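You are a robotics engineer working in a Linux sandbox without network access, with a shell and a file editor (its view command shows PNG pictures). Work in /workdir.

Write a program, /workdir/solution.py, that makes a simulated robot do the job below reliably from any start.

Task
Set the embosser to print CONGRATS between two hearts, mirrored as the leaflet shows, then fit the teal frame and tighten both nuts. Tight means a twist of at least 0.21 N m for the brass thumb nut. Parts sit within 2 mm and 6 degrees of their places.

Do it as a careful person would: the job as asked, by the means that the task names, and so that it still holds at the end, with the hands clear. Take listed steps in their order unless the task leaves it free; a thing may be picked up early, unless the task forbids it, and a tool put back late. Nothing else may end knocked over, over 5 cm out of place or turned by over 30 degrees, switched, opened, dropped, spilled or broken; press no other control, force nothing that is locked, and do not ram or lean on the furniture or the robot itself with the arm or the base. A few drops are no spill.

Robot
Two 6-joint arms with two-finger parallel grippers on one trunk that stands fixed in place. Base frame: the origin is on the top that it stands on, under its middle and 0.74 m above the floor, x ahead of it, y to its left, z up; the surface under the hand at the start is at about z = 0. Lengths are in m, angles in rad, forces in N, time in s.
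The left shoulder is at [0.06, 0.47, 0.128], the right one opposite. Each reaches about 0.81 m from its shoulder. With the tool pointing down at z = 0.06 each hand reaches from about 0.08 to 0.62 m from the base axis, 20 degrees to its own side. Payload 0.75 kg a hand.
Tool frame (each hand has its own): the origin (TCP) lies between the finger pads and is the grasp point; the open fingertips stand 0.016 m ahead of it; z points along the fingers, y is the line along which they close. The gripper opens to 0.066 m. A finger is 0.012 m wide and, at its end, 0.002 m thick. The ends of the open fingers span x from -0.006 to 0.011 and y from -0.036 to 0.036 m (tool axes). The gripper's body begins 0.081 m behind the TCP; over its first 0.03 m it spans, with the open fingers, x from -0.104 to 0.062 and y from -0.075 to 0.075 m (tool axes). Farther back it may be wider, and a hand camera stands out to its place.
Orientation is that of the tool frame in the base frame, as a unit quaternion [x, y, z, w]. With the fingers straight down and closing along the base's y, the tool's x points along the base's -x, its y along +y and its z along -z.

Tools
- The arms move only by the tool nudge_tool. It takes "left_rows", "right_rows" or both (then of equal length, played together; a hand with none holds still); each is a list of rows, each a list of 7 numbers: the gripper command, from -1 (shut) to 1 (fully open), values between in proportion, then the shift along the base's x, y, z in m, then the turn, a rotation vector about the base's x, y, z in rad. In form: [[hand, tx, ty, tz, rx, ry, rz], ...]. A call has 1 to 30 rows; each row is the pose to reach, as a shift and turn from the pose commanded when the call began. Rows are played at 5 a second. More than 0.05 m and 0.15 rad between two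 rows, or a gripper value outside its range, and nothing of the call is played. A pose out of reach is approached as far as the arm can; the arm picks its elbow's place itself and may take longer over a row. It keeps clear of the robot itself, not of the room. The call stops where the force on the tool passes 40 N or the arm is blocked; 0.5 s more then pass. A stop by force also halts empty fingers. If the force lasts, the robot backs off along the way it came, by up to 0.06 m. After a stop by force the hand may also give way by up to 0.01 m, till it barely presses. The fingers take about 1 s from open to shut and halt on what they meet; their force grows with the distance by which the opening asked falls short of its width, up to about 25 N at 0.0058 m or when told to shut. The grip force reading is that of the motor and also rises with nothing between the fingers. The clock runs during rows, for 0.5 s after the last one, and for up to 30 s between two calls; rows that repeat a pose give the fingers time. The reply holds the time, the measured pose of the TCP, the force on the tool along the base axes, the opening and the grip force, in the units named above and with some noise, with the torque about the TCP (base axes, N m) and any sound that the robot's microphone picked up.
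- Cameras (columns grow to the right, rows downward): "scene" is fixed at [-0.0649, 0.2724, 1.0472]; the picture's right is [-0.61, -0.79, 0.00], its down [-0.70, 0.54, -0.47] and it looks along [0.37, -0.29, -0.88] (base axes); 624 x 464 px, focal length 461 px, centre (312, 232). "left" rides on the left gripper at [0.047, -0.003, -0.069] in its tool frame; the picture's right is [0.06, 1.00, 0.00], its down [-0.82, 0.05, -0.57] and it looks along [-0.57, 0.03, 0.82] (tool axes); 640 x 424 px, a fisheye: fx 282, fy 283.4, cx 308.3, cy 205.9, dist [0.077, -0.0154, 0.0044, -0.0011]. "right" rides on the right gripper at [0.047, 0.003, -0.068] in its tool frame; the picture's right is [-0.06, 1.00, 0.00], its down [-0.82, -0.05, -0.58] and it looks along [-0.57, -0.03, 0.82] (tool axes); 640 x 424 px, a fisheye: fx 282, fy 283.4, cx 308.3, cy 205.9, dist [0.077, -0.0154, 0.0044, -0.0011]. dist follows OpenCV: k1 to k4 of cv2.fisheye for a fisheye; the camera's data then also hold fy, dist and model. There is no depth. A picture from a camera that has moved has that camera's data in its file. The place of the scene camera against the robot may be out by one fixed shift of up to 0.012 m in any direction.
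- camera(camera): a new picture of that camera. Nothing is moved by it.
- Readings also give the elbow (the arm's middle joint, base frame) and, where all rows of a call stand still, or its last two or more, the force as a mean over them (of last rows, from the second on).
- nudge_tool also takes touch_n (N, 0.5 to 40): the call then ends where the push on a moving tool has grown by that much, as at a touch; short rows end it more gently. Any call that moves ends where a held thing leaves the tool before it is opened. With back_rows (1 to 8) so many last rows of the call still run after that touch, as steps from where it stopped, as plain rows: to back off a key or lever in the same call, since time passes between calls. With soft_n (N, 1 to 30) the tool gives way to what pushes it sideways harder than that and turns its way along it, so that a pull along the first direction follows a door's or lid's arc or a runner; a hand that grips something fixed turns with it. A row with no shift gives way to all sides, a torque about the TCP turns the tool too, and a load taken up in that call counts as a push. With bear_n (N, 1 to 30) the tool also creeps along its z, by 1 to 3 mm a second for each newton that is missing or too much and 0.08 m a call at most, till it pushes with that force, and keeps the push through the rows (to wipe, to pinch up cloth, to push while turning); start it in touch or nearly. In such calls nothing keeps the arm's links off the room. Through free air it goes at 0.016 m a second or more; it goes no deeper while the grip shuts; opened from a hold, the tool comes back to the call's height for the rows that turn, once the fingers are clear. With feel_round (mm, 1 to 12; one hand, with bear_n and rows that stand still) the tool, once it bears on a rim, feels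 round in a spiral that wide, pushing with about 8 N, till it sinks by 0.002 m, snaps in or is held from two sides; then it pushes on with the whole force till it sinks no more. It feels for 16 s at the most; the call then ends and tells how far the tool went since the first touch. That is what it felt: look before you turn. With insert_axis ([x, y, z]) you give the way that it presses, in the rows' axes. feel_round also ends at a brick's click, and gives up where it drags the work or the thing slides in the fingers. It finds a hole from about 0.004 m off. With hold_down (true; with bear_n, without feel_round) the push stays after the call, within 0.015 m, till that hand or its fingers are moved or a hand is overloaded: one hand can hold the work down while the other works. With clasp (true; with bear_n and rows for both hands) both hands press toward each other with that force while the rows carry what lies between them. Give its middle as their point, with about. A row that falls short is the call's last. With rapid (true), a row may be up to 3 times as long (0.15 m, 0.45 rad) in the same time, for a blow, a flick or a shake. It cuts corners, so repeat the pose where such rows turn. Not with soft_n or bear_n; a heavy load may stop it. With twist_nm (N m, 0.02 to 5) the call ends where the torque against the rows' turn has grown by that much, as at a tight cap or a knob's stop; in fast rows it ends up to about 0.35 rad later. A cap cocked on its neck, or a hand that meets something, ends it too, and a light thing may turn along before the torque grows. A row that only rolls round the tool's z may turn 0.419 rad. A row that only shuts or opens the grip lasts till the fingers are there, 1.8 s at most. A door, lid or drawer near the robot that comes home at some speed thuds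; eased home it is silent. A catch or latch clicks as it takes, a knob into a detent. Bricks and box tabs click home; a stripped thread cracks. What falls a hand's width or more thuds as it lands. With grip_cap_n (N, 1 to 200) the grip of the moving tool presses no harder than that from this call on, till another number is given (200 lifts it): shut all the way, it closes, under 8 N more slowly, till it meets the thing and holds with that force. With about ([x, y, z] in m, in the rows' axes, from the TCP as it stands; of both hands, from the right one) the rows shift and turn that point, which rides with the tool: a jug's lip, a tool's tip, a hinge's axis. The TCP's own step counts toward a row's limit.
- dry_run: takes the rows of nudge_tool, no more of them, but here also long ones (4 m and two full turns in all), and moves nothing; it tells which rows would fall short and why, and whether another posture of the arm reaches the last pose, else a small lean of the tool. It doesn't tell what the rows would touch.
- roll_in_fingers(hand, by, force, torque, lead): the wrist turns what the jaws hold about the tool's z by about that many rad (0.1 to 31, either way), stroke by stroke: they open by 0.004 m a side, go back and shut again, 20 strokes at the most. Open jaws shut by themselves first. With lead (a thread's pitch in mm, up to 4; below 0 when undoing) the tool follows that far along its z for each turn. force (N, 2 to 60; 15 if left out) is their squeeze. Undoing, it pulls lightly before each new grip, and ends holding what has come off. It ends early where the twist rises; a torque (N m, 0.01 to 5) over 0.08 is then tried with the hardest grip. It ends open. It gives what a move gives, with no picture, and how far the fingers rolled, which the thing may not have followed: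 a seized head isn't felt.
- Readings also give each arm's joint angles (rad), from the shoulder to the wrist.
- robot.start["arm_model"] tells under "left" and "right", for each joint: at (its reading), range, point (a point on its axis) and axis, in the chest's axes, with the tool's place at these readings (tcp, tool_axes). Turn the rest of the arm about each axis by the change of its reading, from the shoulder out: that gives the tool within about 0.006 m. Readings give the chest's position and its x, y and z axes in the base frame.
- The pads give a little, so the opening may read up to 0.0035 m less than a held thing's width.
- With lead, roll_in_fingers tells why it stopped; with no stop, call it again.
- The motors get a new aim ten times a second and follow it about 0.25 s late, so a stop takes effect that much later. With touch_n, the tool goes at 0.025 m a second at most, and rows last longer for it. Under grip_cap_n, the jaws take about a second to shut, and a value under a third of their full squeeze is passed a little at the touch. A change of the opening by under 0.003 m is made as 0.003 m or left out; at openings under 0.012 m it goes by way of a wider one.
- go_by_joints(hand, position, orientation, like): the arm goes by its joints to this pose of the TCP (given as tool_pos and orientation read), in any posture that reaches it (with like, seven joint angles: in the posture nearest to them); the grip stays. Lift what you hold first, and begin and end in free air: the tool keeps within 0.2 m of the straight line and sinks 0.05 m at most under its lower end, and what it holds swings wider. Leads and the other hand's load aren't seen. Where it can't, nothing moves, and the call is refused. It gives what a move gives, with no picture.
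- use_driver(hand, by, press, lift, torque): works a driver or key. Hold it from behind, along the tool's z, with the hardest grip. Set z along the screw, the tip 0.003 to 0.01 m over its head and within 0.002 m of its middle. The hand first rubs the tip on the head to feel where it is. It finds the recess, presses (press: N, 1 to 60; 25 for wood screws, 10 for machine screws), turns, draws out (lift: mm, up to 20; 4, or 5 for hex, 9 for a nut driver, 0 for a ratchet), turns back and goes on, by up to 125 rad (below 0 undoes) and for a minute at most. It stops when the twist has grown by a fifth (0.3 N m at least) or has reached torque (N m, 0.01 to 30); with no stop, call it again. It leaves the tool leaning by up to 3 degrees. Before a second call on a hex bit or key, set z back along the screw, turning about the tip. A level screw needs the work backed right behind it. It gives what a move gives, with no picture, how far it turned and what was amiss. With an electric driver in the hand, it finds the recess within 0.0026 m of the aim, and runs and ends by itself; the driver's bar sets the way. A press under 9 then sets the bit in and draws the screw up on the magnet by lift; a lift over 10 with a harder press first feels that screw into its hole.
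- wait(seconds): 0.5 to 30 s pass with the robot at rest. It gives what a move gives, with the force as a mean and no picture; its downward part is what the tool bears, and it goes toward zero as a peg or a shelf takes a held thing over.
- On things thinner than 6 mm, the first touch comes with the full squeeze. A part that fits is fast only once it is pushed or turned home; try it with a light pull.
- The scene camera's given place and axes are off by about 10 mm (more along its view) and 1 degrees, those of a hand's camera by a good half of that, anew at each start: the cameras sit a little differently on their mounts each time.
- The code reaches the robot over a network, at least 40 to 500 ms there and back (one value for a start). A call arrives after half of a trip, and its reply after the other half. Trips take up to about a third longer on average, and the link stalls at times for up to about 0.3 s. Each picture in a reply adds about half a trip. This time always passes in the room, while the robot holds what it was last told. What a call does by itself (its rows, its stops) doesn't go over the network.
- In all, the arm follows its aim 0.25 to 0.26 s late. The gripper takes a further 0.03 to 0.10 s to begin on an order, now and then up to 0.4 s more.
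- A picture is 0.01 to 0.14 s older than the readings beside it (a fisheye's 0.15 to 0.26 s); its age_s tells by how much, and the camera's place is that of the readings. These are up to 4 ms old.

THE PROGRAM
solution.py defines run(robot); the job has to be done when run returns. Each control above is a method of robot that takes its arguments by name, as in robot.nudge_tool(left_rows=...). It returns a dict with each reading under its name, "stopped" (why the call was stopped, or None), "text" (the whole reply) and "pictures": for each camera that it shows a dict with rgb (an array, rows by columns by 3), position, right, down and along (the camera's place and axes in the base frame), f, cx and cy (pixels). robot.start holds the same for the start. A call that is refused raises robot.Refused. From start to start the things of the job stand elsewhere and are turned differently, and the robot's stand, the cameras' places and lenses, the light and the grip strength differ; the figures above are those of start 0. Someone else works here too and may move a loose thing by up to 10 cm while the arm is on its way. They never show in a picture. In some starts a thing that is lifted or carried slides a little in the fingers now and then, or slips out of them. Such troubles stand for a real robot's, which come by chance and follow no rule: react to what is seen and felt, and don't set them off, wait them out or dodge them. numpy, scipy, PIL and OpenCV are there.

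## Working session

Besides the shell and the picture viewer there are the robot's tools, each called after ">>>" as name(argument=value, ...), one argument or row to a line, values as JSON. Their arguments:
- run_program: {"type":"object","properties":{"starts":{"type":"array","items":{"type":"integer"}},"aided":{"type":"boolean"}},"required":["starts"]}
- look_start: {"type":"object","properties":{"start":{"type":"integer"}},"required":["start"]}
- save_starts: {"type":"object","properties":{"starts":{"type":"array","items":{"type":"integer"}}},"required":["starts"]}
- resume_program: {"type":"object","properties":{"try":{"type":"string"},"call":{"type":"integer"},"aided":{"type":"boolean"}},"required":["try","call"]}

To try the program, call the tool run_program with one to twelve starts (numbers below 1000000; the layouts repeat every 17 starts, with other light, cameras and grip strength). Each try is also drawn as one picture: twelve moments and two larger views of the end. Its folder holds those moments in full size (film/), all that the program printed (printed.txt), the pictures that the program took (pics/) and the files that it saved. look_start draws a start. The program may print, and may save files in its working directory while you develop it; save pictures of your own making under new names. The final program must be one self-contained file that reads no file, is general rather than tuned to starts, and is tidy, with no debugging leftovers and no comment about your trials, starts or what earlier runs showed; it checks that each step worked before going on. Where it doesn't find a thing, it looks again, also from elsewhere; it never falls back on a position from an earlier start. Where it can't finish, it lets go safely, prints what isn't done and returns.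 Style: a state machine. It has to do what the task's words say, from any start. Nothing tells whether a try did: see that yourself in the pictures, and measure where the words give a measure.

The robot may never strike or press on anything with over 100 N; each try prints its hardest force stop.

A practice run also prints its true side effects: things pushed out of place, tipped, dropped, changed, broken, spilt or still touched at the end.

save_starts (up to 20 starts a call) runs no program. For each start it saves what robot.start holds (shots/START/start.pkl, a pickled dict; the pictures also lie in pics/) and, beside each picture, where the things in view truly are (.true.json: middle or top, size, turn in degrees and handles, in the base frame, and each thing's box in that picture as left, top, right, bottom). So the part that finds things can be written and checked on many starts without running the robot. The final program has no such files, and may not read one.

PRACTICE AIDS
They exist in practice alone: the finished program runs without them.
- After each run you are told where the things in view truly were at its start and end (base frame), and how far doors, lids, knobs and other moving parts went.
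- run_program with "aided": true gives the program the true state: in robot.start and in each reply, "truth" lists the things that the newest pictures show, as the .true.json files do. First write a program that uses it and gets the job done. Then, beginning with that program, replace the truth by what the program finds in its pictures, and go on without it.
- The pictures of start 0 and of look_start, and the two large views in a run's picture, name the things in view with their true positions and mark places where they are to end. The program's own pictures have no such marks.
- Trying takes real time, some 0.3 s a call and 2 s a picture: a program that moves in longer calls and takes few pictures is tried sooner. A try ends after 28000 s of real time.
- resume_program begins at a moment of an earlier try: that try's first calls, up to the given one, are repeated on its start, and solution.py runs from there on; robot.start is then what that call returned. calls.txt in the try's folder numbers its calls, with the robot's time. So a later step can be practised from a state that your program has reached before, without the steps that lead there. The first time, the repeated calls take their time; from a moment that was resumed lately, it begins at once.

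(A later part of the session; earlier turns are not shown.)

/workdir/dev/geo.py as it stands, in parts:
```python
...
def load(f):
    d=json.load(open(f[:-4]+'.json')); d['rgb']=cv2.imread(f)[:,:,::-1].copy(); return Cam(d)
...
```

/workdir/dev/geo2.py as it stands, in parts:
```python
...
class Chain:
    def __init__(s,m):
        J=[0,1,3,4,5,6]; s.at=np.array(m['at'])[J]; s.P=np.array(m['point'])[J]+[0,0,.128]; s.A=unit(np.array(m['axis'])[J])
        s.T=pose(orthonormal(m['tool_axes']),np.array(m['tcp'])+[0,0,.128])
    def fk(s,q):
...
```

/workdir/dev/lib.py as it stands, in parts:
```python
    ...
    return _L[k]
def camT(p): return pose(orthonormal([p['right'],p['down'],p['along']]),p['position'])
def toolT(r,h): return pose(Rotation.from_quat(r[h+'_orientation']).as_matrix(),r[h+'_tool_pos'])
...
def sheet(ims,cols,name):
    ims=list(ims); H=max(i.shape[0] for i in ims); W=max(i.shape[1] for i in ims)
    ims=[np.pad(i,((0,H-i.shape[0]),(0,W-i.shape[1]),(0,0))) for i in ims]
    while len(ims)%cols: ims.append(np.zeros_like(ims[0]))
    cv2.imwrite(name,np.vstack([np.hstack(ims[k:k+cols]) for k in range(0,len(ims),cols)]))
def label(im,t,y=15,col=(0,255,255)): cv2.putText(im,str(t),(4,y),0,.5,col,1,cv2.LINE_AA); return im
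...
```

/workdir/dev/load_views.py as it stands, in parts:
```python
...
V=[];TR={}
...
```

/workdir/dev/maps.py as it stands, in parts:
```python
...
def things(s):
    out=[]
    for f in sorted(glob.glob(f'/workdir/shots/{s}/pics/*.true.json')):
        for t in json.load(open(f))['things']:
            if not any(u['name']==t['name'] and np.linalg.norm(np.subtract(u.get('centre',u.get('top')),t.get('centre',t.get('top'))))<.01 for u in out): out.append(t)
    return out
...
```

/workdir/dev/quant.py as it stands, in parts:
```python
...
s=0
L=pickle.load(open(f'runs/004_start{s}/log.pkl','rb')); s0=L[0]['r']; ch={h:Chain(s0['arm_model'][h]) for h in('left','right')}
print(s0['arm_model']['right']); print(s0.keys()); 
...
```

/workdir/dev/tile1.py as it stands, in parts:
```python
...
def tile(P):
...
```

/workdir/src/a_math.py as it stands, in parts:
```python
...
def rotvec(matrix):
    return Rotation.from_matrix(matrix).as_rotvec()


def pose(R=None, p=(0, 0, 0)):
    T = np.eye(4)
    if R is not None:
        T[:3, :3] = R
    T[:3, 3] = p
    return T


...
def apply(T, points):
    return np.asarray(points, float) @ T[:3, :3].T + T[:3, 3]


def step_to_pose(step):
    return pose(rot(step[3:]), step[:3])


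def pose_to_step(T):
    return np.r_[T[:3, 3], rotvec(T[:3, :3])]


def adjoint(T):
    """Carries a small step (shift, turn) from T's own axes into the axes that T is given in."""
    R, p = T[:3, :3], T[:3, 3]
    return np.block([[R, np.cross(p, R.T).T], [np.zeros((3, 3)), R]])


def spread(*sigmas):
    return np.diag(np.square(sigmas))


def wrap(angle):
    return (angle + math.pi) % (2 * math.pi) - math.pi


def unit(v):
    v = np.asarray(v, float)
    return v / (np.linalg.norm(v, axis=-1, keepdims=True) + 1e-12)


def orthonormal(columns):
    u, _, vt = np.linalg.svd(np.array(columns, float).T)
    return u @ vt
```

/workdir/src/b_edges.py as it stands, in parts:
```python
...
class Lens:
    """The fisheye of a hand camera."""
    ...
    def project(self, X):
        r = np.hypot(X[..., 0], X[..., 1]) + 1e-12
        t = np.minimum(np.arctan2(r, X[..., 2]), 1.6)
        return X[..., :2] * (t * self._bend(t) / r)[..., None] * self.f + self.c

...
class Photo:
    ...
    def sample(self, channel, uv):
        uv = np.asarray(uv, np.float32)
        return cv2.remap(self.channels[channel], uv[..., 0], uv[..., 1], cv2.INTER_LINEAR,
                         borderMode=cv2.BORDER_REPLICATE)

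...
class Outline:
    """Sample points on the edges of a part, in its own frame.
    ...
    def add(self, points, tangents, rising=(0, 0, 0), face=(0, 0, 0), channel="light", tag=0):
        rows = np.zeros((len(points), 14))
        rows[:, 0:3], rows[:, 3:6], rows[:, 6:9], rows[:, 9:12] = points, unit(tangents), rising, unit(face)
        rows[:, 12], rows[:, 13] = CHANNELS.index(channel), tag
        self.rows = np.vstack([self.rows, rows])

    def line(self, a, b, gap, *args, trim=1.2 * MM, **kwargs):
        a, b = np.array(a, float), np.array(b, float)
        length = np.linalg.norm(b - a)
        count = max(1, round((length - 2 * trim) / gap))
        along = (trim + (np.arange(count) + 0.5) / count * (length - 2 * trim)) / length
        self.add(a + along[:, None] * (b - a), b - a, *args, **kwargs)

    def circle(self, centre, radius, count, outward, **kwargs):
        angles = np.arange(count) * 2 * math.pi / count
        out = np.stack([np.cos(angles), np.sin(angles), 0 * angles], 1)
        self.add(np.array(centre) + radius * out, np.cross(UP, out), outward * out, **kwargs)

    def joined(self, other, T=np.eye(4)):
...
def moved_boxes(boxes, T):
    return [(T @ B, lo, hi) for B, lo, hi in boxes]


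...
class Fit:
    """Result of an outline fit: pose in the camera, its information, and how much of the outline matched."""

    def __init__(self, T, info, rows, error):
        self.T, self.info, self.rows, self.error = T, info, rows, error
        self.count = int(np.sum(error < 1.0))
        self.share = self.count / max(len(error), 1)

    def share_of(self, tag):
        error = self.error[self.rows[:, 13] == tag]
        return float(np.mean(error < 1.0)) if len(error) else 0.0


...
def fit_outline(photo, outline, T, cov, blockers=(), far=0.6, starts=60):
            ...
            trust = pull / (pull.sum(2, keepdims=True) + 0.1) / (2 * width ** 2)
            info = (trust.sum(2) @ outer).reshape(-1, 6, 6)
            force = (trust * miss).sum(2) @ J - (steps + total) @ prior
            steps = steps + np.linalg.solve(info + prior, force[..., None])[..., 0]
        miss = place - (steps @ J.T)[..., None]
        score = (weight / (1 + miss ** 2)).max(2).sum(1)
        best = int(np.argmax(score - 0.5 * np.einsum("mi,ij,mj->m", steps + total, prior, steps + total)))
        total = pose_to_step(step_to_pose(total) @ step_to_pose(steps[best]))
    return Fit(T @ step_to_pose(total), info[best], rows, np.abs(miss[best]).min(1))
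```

View /workdir/dev/a.png

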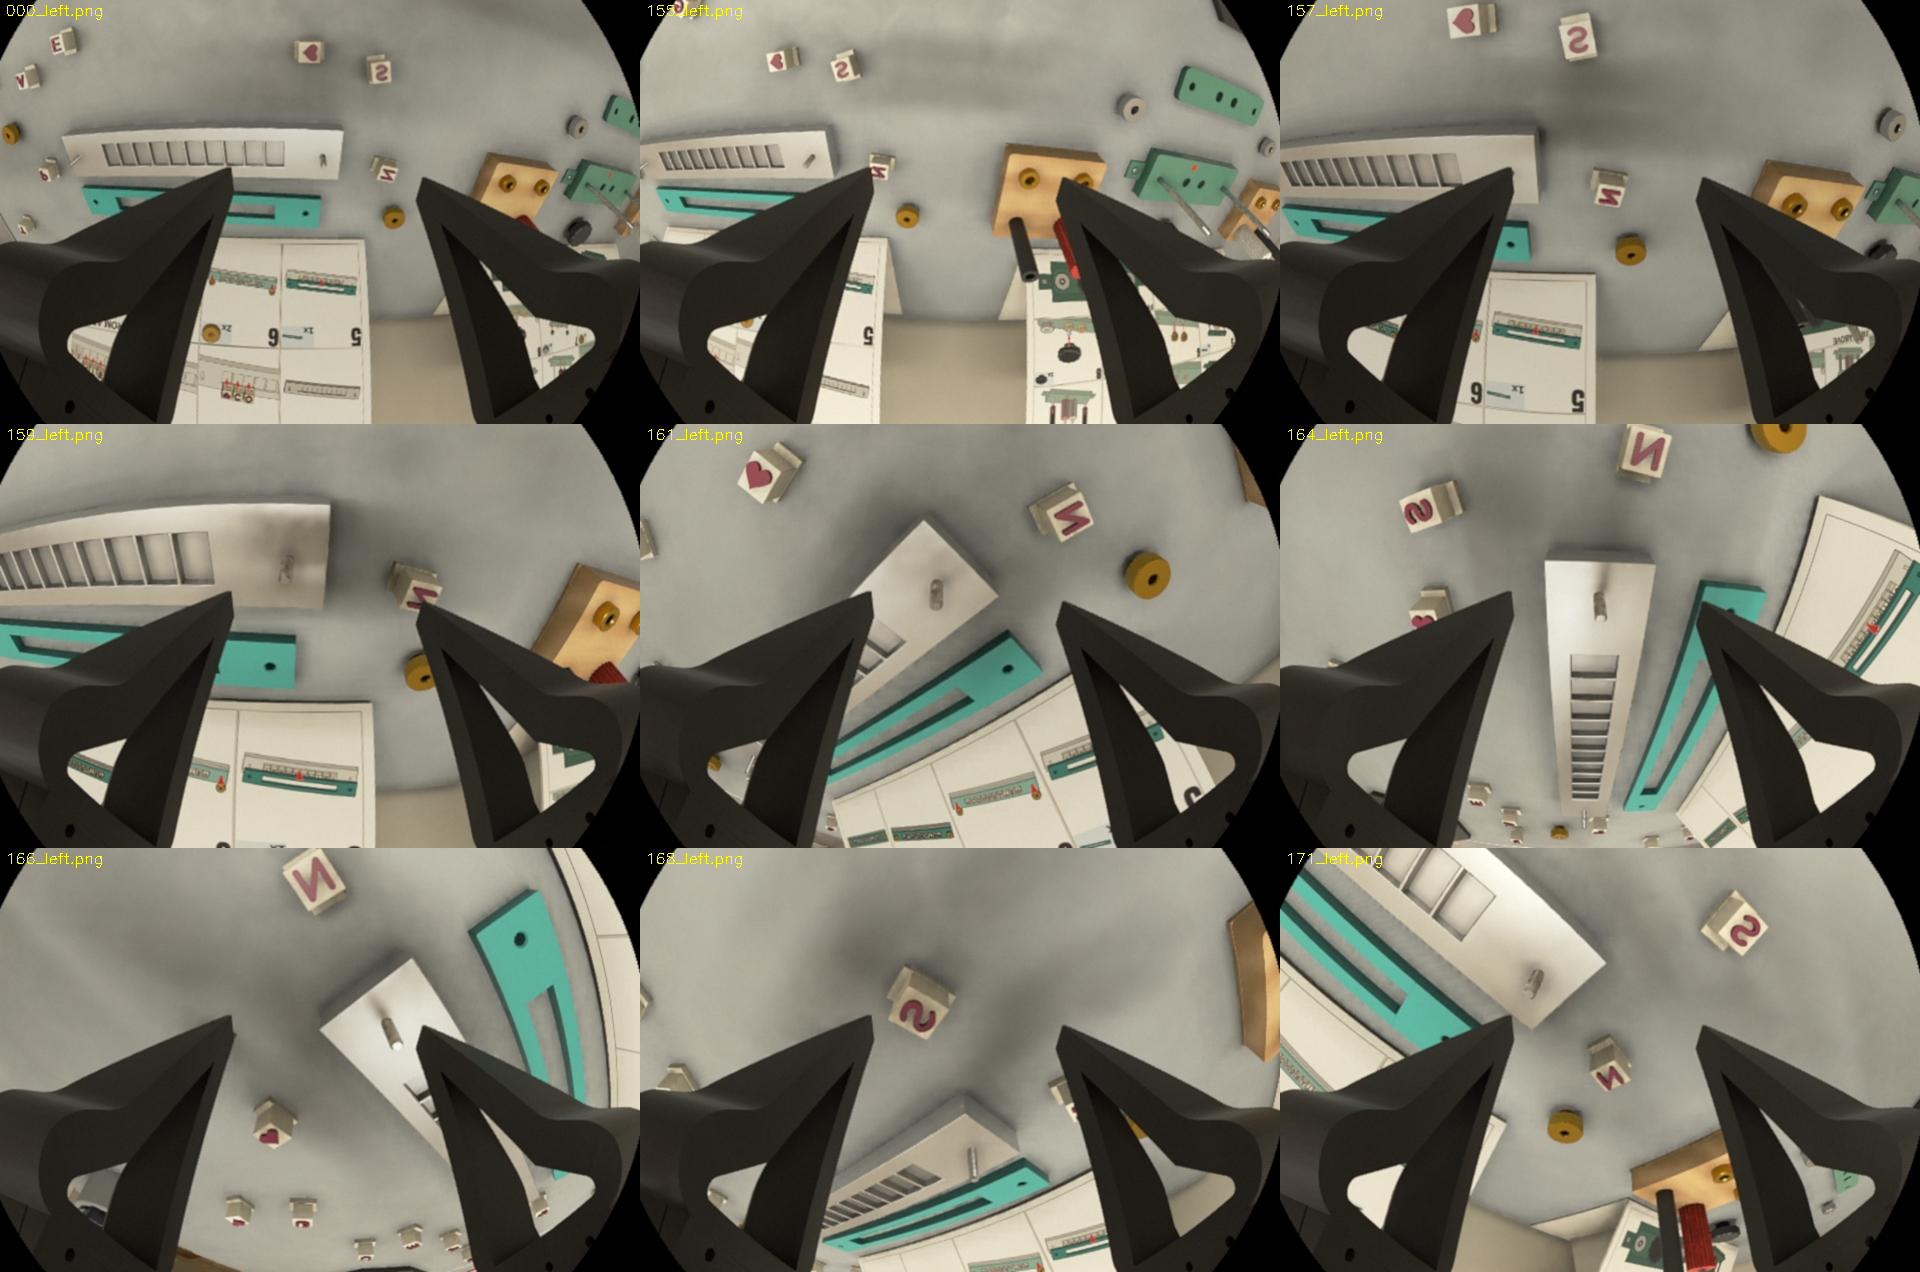

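View /workdir/dev/b.png

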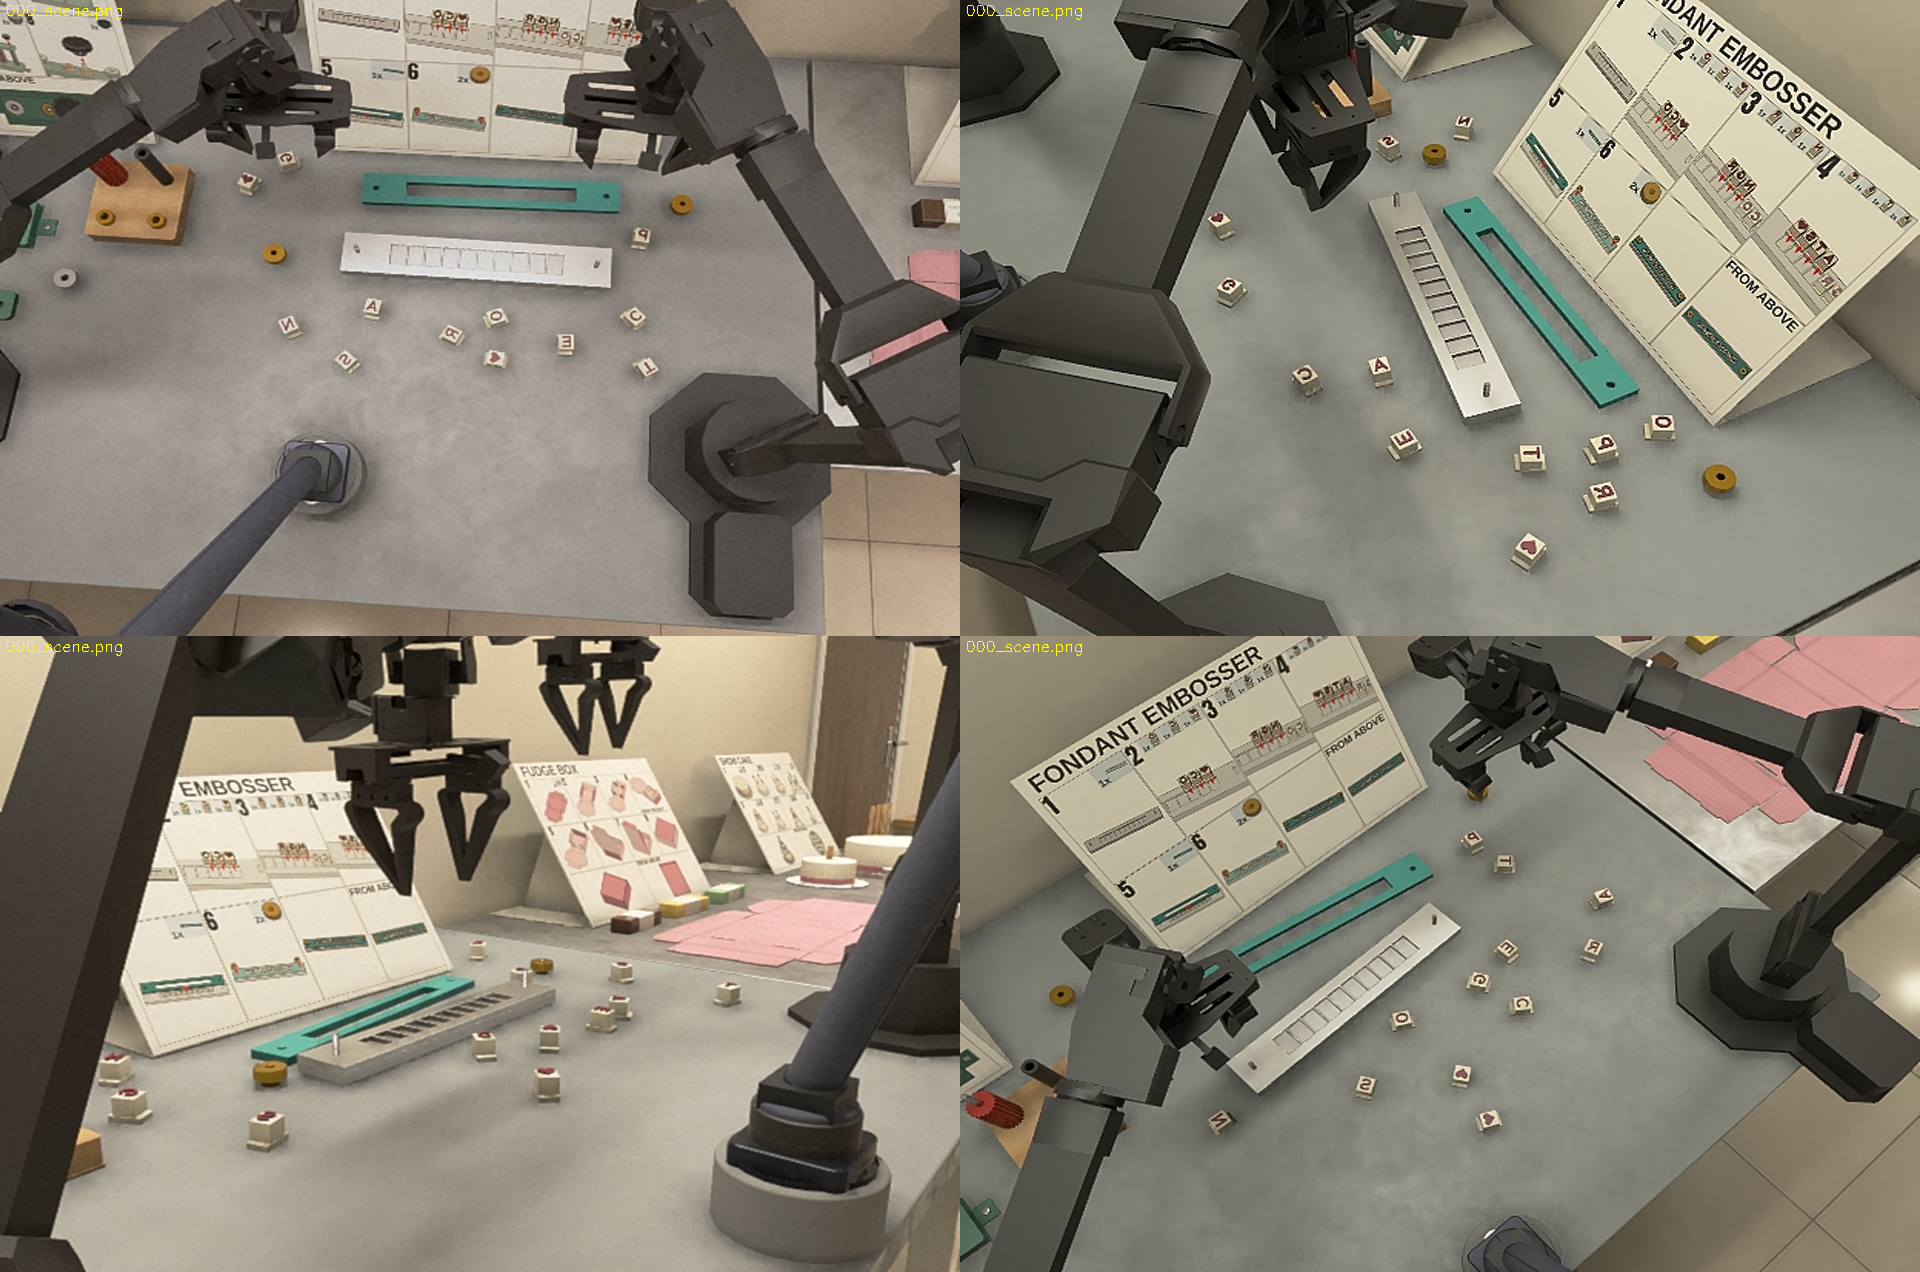

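```bash
cd /workdir; cat > dev/leaf1.py <<'E'
exec(open('/workdir/dev/load_views.py').read())
# project pictures on candidate page planes and on the table to read the geometry
def ortho(v,T,xr,yr,res):
    gx,gy=np.meshgrid(np.arange(*xr,res),np.arange(*yr,res)[::-1]); P=apply(T,np.stack([gx,gy,0*gx],-1)); uv=v['lens'].project(apply(inv(v['C']),P)).astype(np.float32)
    return cv2.remap(v['rgb'][:,:,::-1].copy(),uv[...,0],uv[...,1],cv2.INTER_LINEAR)
ims=[]
for i in (86,121,122,124):
    v=V[i]
    for lean in (20,27,34):
        T=pose(rot(UP*-math.pi/2)@rot(X_AXIS*(90-lean)*DEG),(.4925,-.15,-.0014))
        im=ortho(v,T,(-.3,.3),(-.05,.3),.001)
        for k in range(0,600,50): im[::4,k]=(0,0,255)
        for k in range(0,350,50): im[k,::4]=(0,0,255)
        ims.append(label(im,(i,lean)))
sheet(ims,3,'dev/a.png')
E
python3 dev/leaf1.py
```

```text
(no output)
```

View /workdir/dev/a.png

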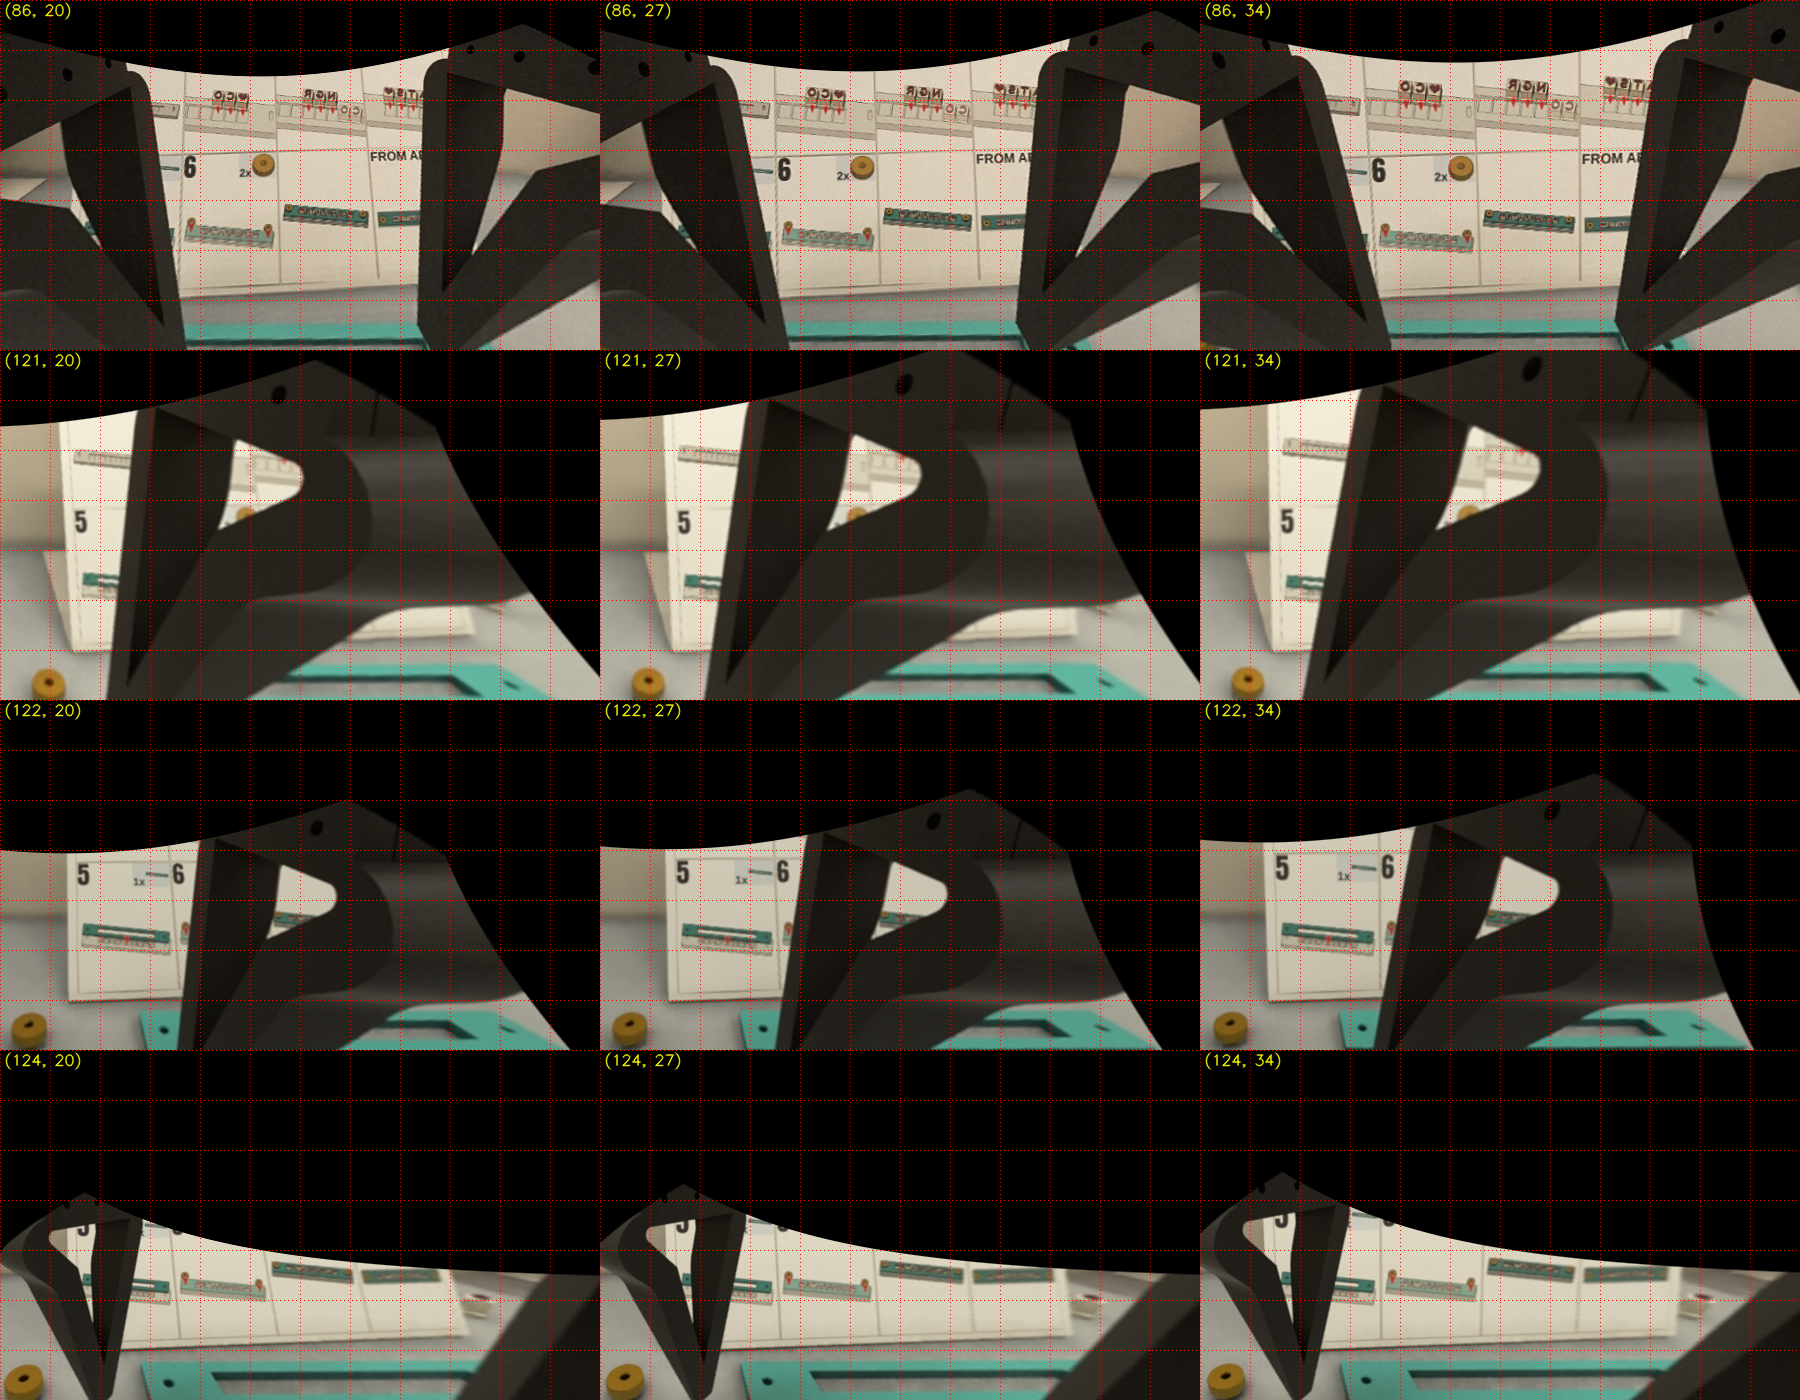

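```bash
cd /workdir; df -h . | tail -1; python3 -c "
import json;d=json.load(open('runs/004_start12/pics/155_left.json'));print(d)"; head -20 runs/004_start12/calls.txt
python3 - <<'E'
s=open('/workdir/src/b_edges.py').read()
s=s.replace('''    """Result of an outline fit: pose in the camera, its information, and how much of the outline matched."""

    def __init__(self, T, info, rows, error):
        self.T, self.info, self.rows, self.error = T, info, rows, error
''','''    """Result of an outline fit: the pose in the camera, how firmly and which way the edges pull, and what matched."""

    def __init__(self, T, info, pull, rows, error):
        self.T, self.info, self.pull, self.rows, self.error = T, info, pull, rows, error
''')
s=s.replace("return Fit(T @ step_to_pose(total), info[best], rows,","return Fit(T @ step_to_pose(total), info[best], prior @ total, rows,")
open('/workdir/src/b_edges.py','w').write(s)
E
cat > src/c_parts.py <<'E'


# ---------------------------------------------------------------- the shapes of the parts

WORD = "♥CONGRATS♥"                     # mirrored: it runs from the robot's right to its left
RAIL_TOP, POCKET_FLOOR, POCKET_PITCH = 20 * MM, 13.6 * MM, 20.97 * MM
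STUD_X, STUD_TOP = 143 * MM, 42 * MM
FRAME_HEIGHT, NUT_HEIGHT = 10 * MM, 18 * MM
LETTER_FOOT, LETTER_TOP = 24.3 * MM, 26 * MM
PAGE_LEAN = 34 * DEG
BODY, GLYPH, BORE = 1, 2, 3             # tags of outline points


def mm(*values):
    return np.array(values, float) * MM


def pocket(index):
    return shift((4.5 - index) * POCKET_PITCH, 0, POCKET_FLOOR)


def rail_outline():
    rail = Outline([(mm(-162, -28, 0), mm(162, 28, 13))] + [(mm(x - 3, -3, 20), mm(x + 3, 3, 41)) for x in (-143, 143)])
    for s in (-1, 1):
        for a, b, out in (((-161.6, s * 27.5), (161.6, s * 27.5), s * Y_AXIS),
                          ((s * 161.6, -27.5), (s * 161.6, 27.5), s * X_AXIS)):
            rail.line(mm(*a, 20), mm(*b, 20), 5 * MM, -out, tag=BODY)
        for index in range(len(WORD)):
            x = pocket(index)[0, 3] / MM
            rail.line(mm(x - 9.8, s * 14.45, 20), mm(x + 9.8, s * 14.45, 20), 5 * MM, s * Y_AXIS, -s * Y_AXIS)
            rail.line(mm(x + s * 9.8, -14.45, 20), mm(x + s * 9.8, 14.45, 20), 5 * MM, s * X_AXIS,
                      0.15 * UP - s * X_AXIS)
        rail.circle((s * STUD_X, 0, STUD_TOP), 2.15 * MM, 8, 0)
    return rail


def frame_outline():
    frame = Outline([(mm(-160, -22, 1.5), mm(160, -10.6, 10)), (mm(-160, 10.6, 1.5), mm(160, 22, 10)),
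                     (mm(-160, -22, 1.5), mm(-106, 22, 10)), (mm(106, -22, 1.5), mm(160, 22, 10))])
    for s in (-1, 1):
        for a, b, out, gap in (((-160, s * 21.9), (160, s * 21.9), s * Y_AXIS, 7),
                               ((s * 160, -21.9), (s * 160, 21.9), s * X_AXIS, 4),
                               ((-106, s * 10.55), (106, s * 10.55), -s * Y_AXIS, 7),
                               ((s * 106, -10.55), (s * 106, 10.55), -s * X_AXIS, 4)):
            frame.line(mm(*a, 10), mm(*b, 10), gap * MM, -out, -out, "teal", BODY)
            frame.line(mm(*a, 10), mm(*b, 10), gap * MM, -out, out - 0.1 * UP, "light", BODY)
        frame.circle((s * STUD_X, 0, FRAME_HEIGHT), 3.3 * MM, 10, 1, tag=BORE)
    return frame


def nut_outline():
    nut = Outline([(mm(-9.5, -9.5, 0), mm(9.5, 9.5, 18))])
    angles = np.arange(36) * 10 * DEG
    out = np.stack([np.cos(angles), np.sin(angles), 0 * angles], 1)
    along = np.cross(UP, out)
    nut.add(13.9 * MM * out + NUT_HEIGHT * UP, along, -out, 0.15 * UP - out, "gold", BODY)
    nut.add(13.7 * MM * out + NUT_HEIGHT * UP, along, -out, out - 0.15 * UP, "light")
    nut.add(13.9 * MM * out + 6 * MM * UP, along, -out, out, "gold", BODY)
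    nut.circle(NUT_HEIGHT * UP, 3.9 * MM, 14, 1, tag=BORE)
    return nut


def leaflet_outline():
    page = pose(rot(X_AXIS * (math.pi / 2 - PAGE_LEAN)))
    sheet = Outline([(mm(-210, 0, -2), mm(210, 320, 0))])
    sheet.line(mm(-210, 2, 0), mm(210, 2, 0), 8 * MM, Y_AXIS, tag=BODY)
    for s in (-1, 1):
        sheet.line(mm(s * 210, 2, 0), mm(s * 210, 200, 0), 8 * MM, -s * X_AXIS)
    return Outline().joined(sheet, page)


def finger_outline(opening):
    edges = (((-0.5, 0.1, 14), (-21, 5.8, -42.4), -X_AXIS, 2.5), ((1.5, 0, 15.7), (10, 0, 15.8), UP, 1.4),
             ((8.5, 5.5, -29.3), (10.7, 6.7, -40.8), -X_AXIS, 2), ((11.7, 6.8, -43.5), (18.2, 7.4, -50.3), -X_AXIS, 1.6),
             ((19.1, 7.7, -55.6), (12.1, 7.2, -55.9), UP, 1.4), ((9.5, 1.8, 16.6), (18.6, 21.8, -28.9), X_AXIS, 2.1))
    fingers = Outline()
    for s in (-1, 1):
        for a, b, rising, gap in edges:
            a, b = [(mm(*end) + opening / 2 * Y_AXIS) * (1, s, 1) for end in (a, b)]
            fingers.line(a, b, gap * MM, rising, trim=0)
    return fingers


def finger_hulls(opening):
    """Corner points of convex pieces that cover the fingers, in the tool frame."""
    pieces = (((-0.5, 0, 16), (10, 2, 16), (19, 22, -29), (-21, 6, -42)),
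              ((19, 22, -29), (28, 35, -50), (28, 8, -50), (21, 6, -37), (-21, 6, -42), (-23, 7, -58), (25, 9, -65)))
    return [(mm(*piece) + opening / 2 * Y_AXIS) * (1, s, 1) for piece in pieces for s in (-1, 1)]


def arc(x, y, a, b, first, last):
    angles = np.linspace(first, last, 40) * DEG
    return list(zip(x + a * np.cos(angles), y + b * np.sin(angles)))


BOWL = [(-4, -6), (-4, 6)] + arc(0.5, 2.7, 3.8, 3.3, 90, -90) + [(-4, -0.6)]
STROKES = {                             # middle lines in mm, as the letters print
    "♥": [],
    "A": [[(-5, -6), (0, 6), (5, -6)], [(-3.4, -2.3), (3.4, -2.3)]],
    "C": [arc(0.6, 0, 5.2, 6.1, 45, 315)],
    "E": [[(4, 6), (-4, 6), (-4, -6), (4, -6)], [(-4, 0), (3, 0)]],
    "G": [arc(0.3, 0, 5.2, 6.1, 45, 345) + [(5.3, -1), (1.2, -1)]],
    "N": [[(-4.5, -6), (-4.5, 6), (4.5, -6), (4.5, 6)]],
    "O": [arc(0, 0, 5, 6, 0, 360)],
    "P": [BOWL],
    "R": [BOWL, [(0, -0.6), (4.5, -6)]],
    "S": [arc(0, 3, 4.2, 3, 25, 270) + arc(0, -3, 4.2, 3, 90, -155)],
    "T": [[(-5, 6), (5, 6)], [(0, 6), (0, -6)]],
}
SAME_UPSIDE_DOWN = "NOS"


class Glyph:
    """The raised, mirrored letter of a tile: as a drawing, and as an outline together with the tile's body."""

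    SIZE, CELL = 240, 0.1 * MM
    PATCH = np.stack([*np.meshgrid(*[np.linspace(-9.3, 9.3, 32) * MM] * 2), np.zeros((32, 32))], -1)

    def __init__(self, letter):
        self.letter = letter
        ink = np.zeros((self.SIZE, self.SIZE), np.uint8)

        def cells(points):
            return np.round((mm(*points) * (-1, 1) / self.CELL + self.SIZE / 2) * 16).astype(np.int32)

        cv2.polylines(ink, [cells(stroke) for stroke in STROKES[letter]], False, 1, 24, shift=4)
        if letter == "♥":
            cv2.fillPoly(ink, [cells(arc(3.4, 3, 3.5, 3.5, -45, 165) + arc(-3.4, 3, 3.5, 3.5, 15, 225) + [(0, -5.8)])],
                         1, shift=4)
        self.ink = ink.astype(np.float32)
        self.soft = cv2.GaussianBlur(self.ink, (0, 0), 8)
        self.middle = np.r_[(np.argwhere(ink).mean(0)[::-1] - self.SIZE / 2) * self.CELL, 0]
        self.outline = self._body()
        rise = np.gradient(cv2.GaussianBlur(self.ink, (0, 0), 3))
        for contour in cv2.findContours(ink, cv2.RETR_LIST, cv2.CHAIN_APPROX_NONE)[0]:
            u, v = contour[::14, 0].T
            inward = unit(np.stack([rise[1][v, u], rise[0][v, u], 0.0 * u], 1))
            points = np.stack([u - self.SIZE / 2, v - self.SIZE / 2, 0 * u], 1) * self.CELL
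            for z, face in ((LETTER_TOP, inward + 0.15 * UP), (LETTER_FOOT, -inward)):
                self.outline.add(points + z * UP, np.cross(UP, inward), inward, face, "red", GLYPH)

    @staticmethod
    def _body():
        body = Outline([(mm(-8.7, -9.4, 0), mm(8.7, 9.4, 24.3)), (mm(-8.8, -13.6, 0), mm(8.8, 13.6, 3.6)),
                        (mm(-6, -7, 24.3), mm(6, 7, 24.3))])
        for s in (-1, 1):
            edges = [((-8.7, s * 9.4, 24.3), (8.7, s * 9.4, 24.3)), ((s * 8.7, -9.4, 24.3), (s * 8.7, 9.4, 24.3)),
                     ((-8.8, s * 13.6, 3.6), (8.8, s * 13.6, 3.6)), ((-8.8, s * 13.6, 0), (8.8, s * 13.6, 0)),
                     ((s * 8.8, -13.6, 0), (s * 8.8, 13.6, 0))]
            edges += [((s * 8.7, t * 9.4, 3.6), (s * 8.7, t * 9.4, 24.3)) for t in (-1, 1)]
            for a, b in edges:
                body.line(mm(*a), mm(*b), 2.2 * MM, tag=BODY)
        return body

    def drawn(self, points):
        cells = (points[..., :2] / self.CELL + self.SIZE / 2).astype(np.float32)
        return cv2.remap(self.soft, cells[..., 0], cells[..., 1], cv2.INTER_LINEAR)

    def likeness(self, photo, T):
        """Correlation between the picture and this letter on a tile with the pose T in the camera."""
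        points = self.PATCH + LETTER_TOP * UP
        ray = points - inv(T)[:3, 3]
        ray /= np.maximum(-ray[..., 2:], 1e-3)
        drawing = np.max([self.drawn(points + ray * depth) for depth in mm(0, 0.85, 1.7)], 0)
        return float(standard(drawing) @ standard(photo.sample("red", photo.lens.project(apply(T, points)))))


def standard(patch):
    return unit(patch.ravel() - patch.mean())
E
cat > src/d_belief.py <<'E'


# ---------------------------------------------------------------- what is known of every pose

class Belief:
    """A Kalman filter over the arms' joint errors, the cameras' mounts and the poses of the things."""

    def __init__(self):
        self.cov = np.zeros((0, 0))
        self.members = []

    def enrol(self, member, cov):
        member.slot = slice(len(self.cov), len(self.cov) + len(cov))
        self.cov = np.pad(self.cov, (0, len(cov)))
        self.cov[member.slot, member.slot] = cov
        self.members.append(member)

    def fade(self, slot, keep, cov):
        """Keeps a share of what is known of some states, and adds doubt to them."""
        self.cov[slot] *= keep
        self.cov[:, slot] *= keep
        self.cov[slot, slot] += cov

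    def expect(self, thing, camera):
        """The thing's pose in the camera, and how it depends on the states."""
        T = thing.pose()
        return inv(camera.pose()) @ T, adjoint(inv(T)) @ (thing.sensitivity() - camera.sensitivity())

    def absorb(self, thing, camera, fit):
        trust = min(1.0, 50 / max(fit.count, 1))
        info, pull = trust * fit.info, trust * fit.pull
        back = adjoint(inv(fit.T))
        noise = back @ spread(*mm(0.08, 0.08, 0.08), 0.0004, 0.0004, 0.0004) @ back.T
        applied = np.zeros(len(self.cov))
        for _ in range(3):
            T, H = self.expect(thing, camera)
            cross = self.cov @ H.T
            gain = cross @ np.linalg.inv(np.eye(6) + info @ (noise + H @ cross))
            change = gain @ (pull + info @ (pose_to_step(inv(T) @ fit.T) + H @ applied))
            for member in self.members:
                member.correct((change - applied)[member.slot])
            applied = change
        self.cov -= gain @ info @ cross.T
        self.cov = (self.cov + self.cov.T) / 2


class Thing:
    """Something rigid, placed relative to its carrier: the table (None), another thing or an arm."""

    def __init__(self, belief, kind, outline, local, cov, carrier=None):
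        self.belief, self.kind, self.outline = belief, kind, outline
        self.local, self.carrier = local, carrier
        self.quality = 0.0
        belief.enrol(self, cov)

    def pose(self):
        return self.local if self.carrier is None else self.carrier.pose() @ self.local

    def position(self):
        return self.pose()[:3, 3]

    def boxes(self):
        return moved_boxes(self.outline.boxes, self.pose())

    def sensitivity(self):
        S = np.zeros((6, len(self.belief.cov))) if self.carrier is None else self.carrier.sensitivity()
        S[:, self.slot] = adjoint(self.pose())
        return S

    def correct(self, step):
        self.local = self.local @ step_to_pose(step)

    def put(self, T, cov, carrier=None):
        """Forgets where it was: it is now at about T in the base frame, and rides on the carrier."""
        self.local, self.carrier = (T if carrier is None else inv(carrier.pose()) @ T), carrier
        self.belief.fade(self.slot, 0, cov)

    def doubt(self, cov):
        self.belief.fade(self.slot, 1, cov)


def on_table(shift_sigma, turn_sigma):
    return spread(shift_sigma, shift_sigma, 0.1 * MM, 0.001, 0.001, turn_sigma)


def anyhow(shift_sigma, turn_sigma):
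    return spread(*[shift_sigma] * 3, *[turn_sigma] * 3)
E
cat > src/e_arm.py <<'E'


# ---------------------------------------------------------------- the arms

DOWN = pose(np.diag([-1.0, 1.0, -1.0]))     # the tool pointing down, its camera towards the robot
FULL_OPENING = 66 * MM


class Interrupted(Exception):
    """A move was stopped or fell far short."""


class Arm:
    """One arm. Its true joint angles are the read ones plus an error that the cameras measure;
    each joint also trails its aim by a play that is learnt from move to move and led by."""

    JOINTS = [0, 1, 3, 4, 5, 6]
    WOBBLE = np.array([0.7, 0.9, 1.2, 2.0, 2.0, 2.0]) * 1e-3
    STRAIGHT_ELBOW = 0.5

    def __init__(self, robot, side, belief):
        self.robot, self.side, self.belief = robot, side, belief
        start, model = robot.start, robot.start["arm_model"][side]
        chest = pose(orthonormal(start["chest axes"]), start["chest position"])
        self.home = np.array(model["at"])[self.JOINTS]
        self.limits = np.array(model["range"])[self.JOINTS].T
        self.points = apply(chest, np.array(model["point"])[self.JOINTS])
        self.axes = unit(np.array(model["axis"])[self.JOINTS] @ chest[:3, :3].T)
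        self.home_pose = chest @ pose(orthonormal(model["tool_axes"]), model["tcp"])
        self.shoulder = self.points[1]

        self.error = np.zeros(12)           # a lasting part, and a part that changes with the posture
        belief.enrol(self, spread(*np.array([1.2, 1.2, 1.5, 3, 3, 4]) * DEG, *self.WOBBLE))
        picture = start["pictures"][side]
        self.lens = Lens(picture)
        self.given_mount = inv(self.home_pose) @ self._camera_reading(picture)
        self.camera = Thing(belief, "camera", None, self.given_mount, spread(*mm(4, 4, 7), 0.01, 0.01, 0.01), self)

        self.q = self.home.copy()
        self.opening, self.grip = start[f"{side}_opening"], 1.0
        self.aim = self.q.copy()
        self.friction = np.array([np.zeros(6), [0.0065, 0.011, 0.009, 0.018, 0.014, 0.007]]).T    # middle, play
        self.friction_cov = np.array([spread(play, 0.3 * play) for play in self.friction[:, 1]])

    # -- kinematics

    def chain(self, q):
        """The tool's pose, and the twist that each joint gives it."""
        R, p, twists = np.eye(3), np.zeros(3), np.zeros((2, 6, 3))
        for i, (axis, point, turn) in enumerate(zip(self.axes, self.points, q - self.home)):
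            twists[0, i], twists[1, i] = R @ point + p, R @ axis
            R = R @ rot(axis * turn)
            p = twists[0, i] - R @ point
        return pose(R, p) @ self.home_pose, np.vstack([np.cross(twists[0], twists[1]).T, twists[1].T])

    def tool_at(self, q):
        return self.chain(q + self.error[:6] + self.error[6:])[0]

    def pose(self):
        return self.tool_at(self.q)

    def sensitivity(self):
        S = np.zeros((6, len(self.belief.cov)))
        S[:, self.slot] = np.tile(self.chain(self.q + self.error[:6] + self.error[6:])[1], 2)
        return S

    def correct(self, step):
        self.error += step

    def _miss(self, q, T):
        now, twists = self.chain(q)
        return np.r_[T[:3, 3] - now[:3, 3], rotvec(T[:3, :3] @ now[:3, :3].T)], adjoint(shift(*-now[:3, 3])) @ twists

    def solve(self, T, near=None, roll_slack=0.0):
        """Joint readings that put the true tool at T, or None. The last joint may stop short by roll_slack."""
        error = self.error[:6] + self.error[6:]
        if near is None:
            way = T[:3, 3] - self.shoulder
            q = np.array([math.atan2(way[1], way[0]) * self.axes[0, 2], 0.2, 1.4, 0, 1.5, 0])
            q[5] = rotvec(self.chain(q)[0][:3, :3].T @ T[:3, :3])[2] * np.sign(self.axes[5] @ self.home_pose[:3, 2])
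        else:
            q = near + error
        for _ in range(20):
            miss, J = self._miss(q, T)
            if np.abs(miss).max() < 1e-5:
                break
            step = np.linalg.solve(J.T @ J + 1e-6 * np.eye(6), J.T @ miss)
            q = q + step / max(1.0, np.abs(step).max() / 0.4)
        else:
            return None
        q = q - error
        if near is None:
            q[5] = wrap(q[5])
        allowed = q.clip(self.limits[0] + 0.06, self.limits[1] - 0.06)
        if q[2] < self.STRAIGHT_ELBOW or np.any(np.abs(q - allowed) > [0, 0, 0, 0, 0, roll_slack]):
            return None
        return allowed

    # -- readings

    @staticmethod
    def _camera_reading(picture):
        return pose(orthonormal([picture["right"], picture["down"], picture["along"]]), picture["position"])

    def _set_joints(self, q, T, sigmas):
        """Takes the joint angles that agree best with the read ones and with the read pose of the tool."""
        miss, J = self._miss(q, T)
        weighted = J.T / np.square(sigmas[1:]).repeat(3)
        q = q + np.linalg.solve(weighted @ J + np.eye(6) / sigmas[0] ** 2, weighted @ miss)
        travel = np.abs(q - self.q) @ [1, 1, 1, 1, 1, 0.3]
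        keep = math.exp(-travel / 0.5 - min(travel, 0.02))
        self.error[6:] *= keep
        self.belief.fade(slice(self.slot.start + 6, self.slot.stop), keep, (1 - keep ** 2) * spread(*self.WOBBLE))
        self.q = q

    def read(self, reply):
        side = self.side
        T = pose(Rotation.from_quat(reply[f"{side}_orientation"]).as_matrix(), reply[f"{side}_tool_pos"])
        self._set_joints(np.array(reply[f"{side}_joint angles"])[self.JOINTS], T, (0.0006, 0.1 * MM, 0.0008))
        self.opening = reply[f"{side}_opening"]
        return reply

    def snap(self):
        picture = self.robot.camera(camera=self.side)["pictures"][self.side]
        self._set_joints(self.q, self._camera_reading(picture) @ inv(self.given_mount), (0.002, 0.1 * MM, 0.0004))
        return picture["rgb"]

    # -- moves

    def lose_aim(self):
        """After a stop, or a move of the robot's own, the aim is only known to be near the joints."""
        self.aim = self.q.copy()
        self.friction[:, 0] = 0
        for cov, play in zip(self.friction_cov, self.friction[:, 1]):
            cov[:] = np.diag([play ** 2, cov[1, 1]])

    def _play(self, aims, **options):
        base, rows = self.chain(self.aim)[0], []
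        for aim in aims:
            T = self.chain(aim)[0]
            rows.append([self.grip, *(T[:3, 3] - base[:3, 3]).tolist(), *rotvec(T[:3, :3] @ base[:3, :3].T).tolist()])
        reply = self.read(self.robot.nudge_tool(**{f"{self.side}_rows": rows}, **options))
        self.aim = aims[-1].copy()
        if reply["stopped"] or np.abs(self.aim - self.friction[:, 0] - self.q).max() > 0.12:
            self.lose_aim()
            raise Interrupted(reply["stopped"] or f"the {self.side} arm fell short")

    def _paced(self, knots, speed):
        """Joint angles along the knots, one for each row, easing in and out."""
        tools = [self.chain(q)[0] for q in knots]
        lengths = [max(np.linalg.norm(b[:3, 3] - a[:3, 3]) / (0.2 * speed),
                       (np.linalg.norm(rotvec(b[:3, :3] @ a[:3, :3].T)) + 1e-9) / 0.11)
                   for a, b in zip(tools, tools[1:])]
        along = np.r_[0, np.cumsum(lengths)]
        count = math.ceil(along[-1] + min(4.0, 2 * along[-1]))
        steps = np.minimum(np.minimum(np.arange(1, count + 1) / 3, (np.arange(count, 0, -1) / 4) ** 1.5), 1)
        return np.stack([np.interp(np.cumsum(steps) / steps.sum() * along[-1], along, joint)
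                         for joint in np.transpose(knots)], 1)

    def follow(self, legs, speed=0.12, touching=False):
        """Goes through the legs, each a list of joint angles that leads on from the one before."""
        middle, play = self.friction.T
        start, place, aim, way, aims = self.q, self.q, self.aim, np.zeros(6), []
        for leg in legs:
            for q in self._paced([start, *leg], speed):
                driven = np.abs(q - place) > 0.0007
                way = np.where(driven, np.sign(q - place), way)
                place = np.where(driven, q, place)
                aim = np.where(way != 0, place + middle + way * play, aim).clip(*self.limits)
                aims.append(aim)
            start = leg[-1]
        travel = np.abs(place - self.q)
        aims = self._within_row_limits(aims) + aims[-1:] * 2
        for first in range(0, len(aims), 22):
            self._play(aims[first:first + 22])
        if not touching:
            self._learn_friction(way, travel)

    def _within_row_limits(self, aims):
        out = []
        for a, b in zip([self.aim] + aims, aims):
            step = pose_to_step(inv(self.chain(a)[0]) @ self.chain(b)[0])
            count = math.ceil(max(np.linalg.norm(step[:3]) / 0.045, np.linalg.norm(step[3:]) / 0.135, 1))
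            out += list(np.linspace(a, b, count + 1)[1:])
        return out

    def _learn_friction(self, way, travel):
        for i, cov in enumerate(self.friction_cov):
            cov += spread(0.0003 + 0.006 * min(travel.sum(), 1), 0.0002)
            if way[i]:
                h = np.array([1, way[i]])
                gain = cov @ h / (h @ cov @ h + 0.0007 ** 2)
                self.friction[i] += gain * (self.aim[i] - self.q[i] - h @ self.friction[i])
                cov -= np.outer(gain, h @ cov)
        self.friction[:, 1] = self.friction[:, 1].clip(0.002, 0.04)

    def straight(self, q_from, T, roll_slack=0.2):
        """A leg on which the tool goes straight to T, or None."""
        start = self.tool_at(q_from)
        turn, way = rotvec(T[:3, :3] @ start[:3, :3].T), T[:3, 3] - start[:3, 3]
        count = math.ceil(max(np.linalg.norm(way) / 0.015, np.linalg.norm(turn) / 0.2, 1))
        leg = [q_from]
        for share in np.arange(1, count + 1) / count:
            leg.append(self.solve(pose(rot(turn * share) @ start[:3, :3], start[:3, 3] + way * share), leg[-1],
                                  roll_slack))
            if leg[-1] is None:
                return None
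        return leg[1:]

    def glide(self, T, speed=0.05, touching=False):
        leg = self.straight(self.q, T)
        if leg is None:
            raise Interrupted(f"the {self.side} arm cannot reach")
        self.follow([leg], speed, touching)

    def settle(self, T, point, within, tries=4):
        """Goes to T, and again while the given point of the tool misses sideways by more than within."""
        for _ in range(tries):
            self.glide(T)
            miss = apply(T, point) - apply(self.pose(), point)
            if np.linalg.norm(miss[:2]) < within and abs(miss[2]) < 2 * within:
                break

    def set_opening(self, opening):
        self.grip = float(np.clip(2 * opening / FULL_OPENING - 1, -1, 1))
        self._play([self.aim] * 2)
E
```

```text
/dev/vda        252G  1.7G   80G   3% /
{'position': [0.2308, 0.1528, 0.2738], 'right': [-0.0617, 0.9981, -0.0017], 'down': [0.8175, 0.0515, 0.5736], 'along': [0.5726, 0.034, -0.8191], 'f': 282.0, 'cx': 308.3, 'cy': 205.9, 'fy': 283.4, 'dist': [0.077, -0.0154, 0.0044, -0.0011], 'model': 'fisheye', 'age_s': 0.249}
1 3.6 s nudge_tool
2 6.7 s nudge_tool
3 7.0 s camera
4 9.5 s nudge_tool
5 9.9 s camera
6 12.3 s nudge_tool
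7 12.7 s camera
8 15.1 s nudge_tool
9 15.6 s camera
10 18.4 s nudge_tool
11 18.9 s camera
12 21.7 s nudge_tool
13 22.1 s camera
14 24.1 s nudge_tool
15 24.5 s camera
16 26.8 s nudge_tool
17 27.1 s camera
18 29.4 s nudge_tool
19 29.8 s camera
20 32.1 s nudge_tool
```

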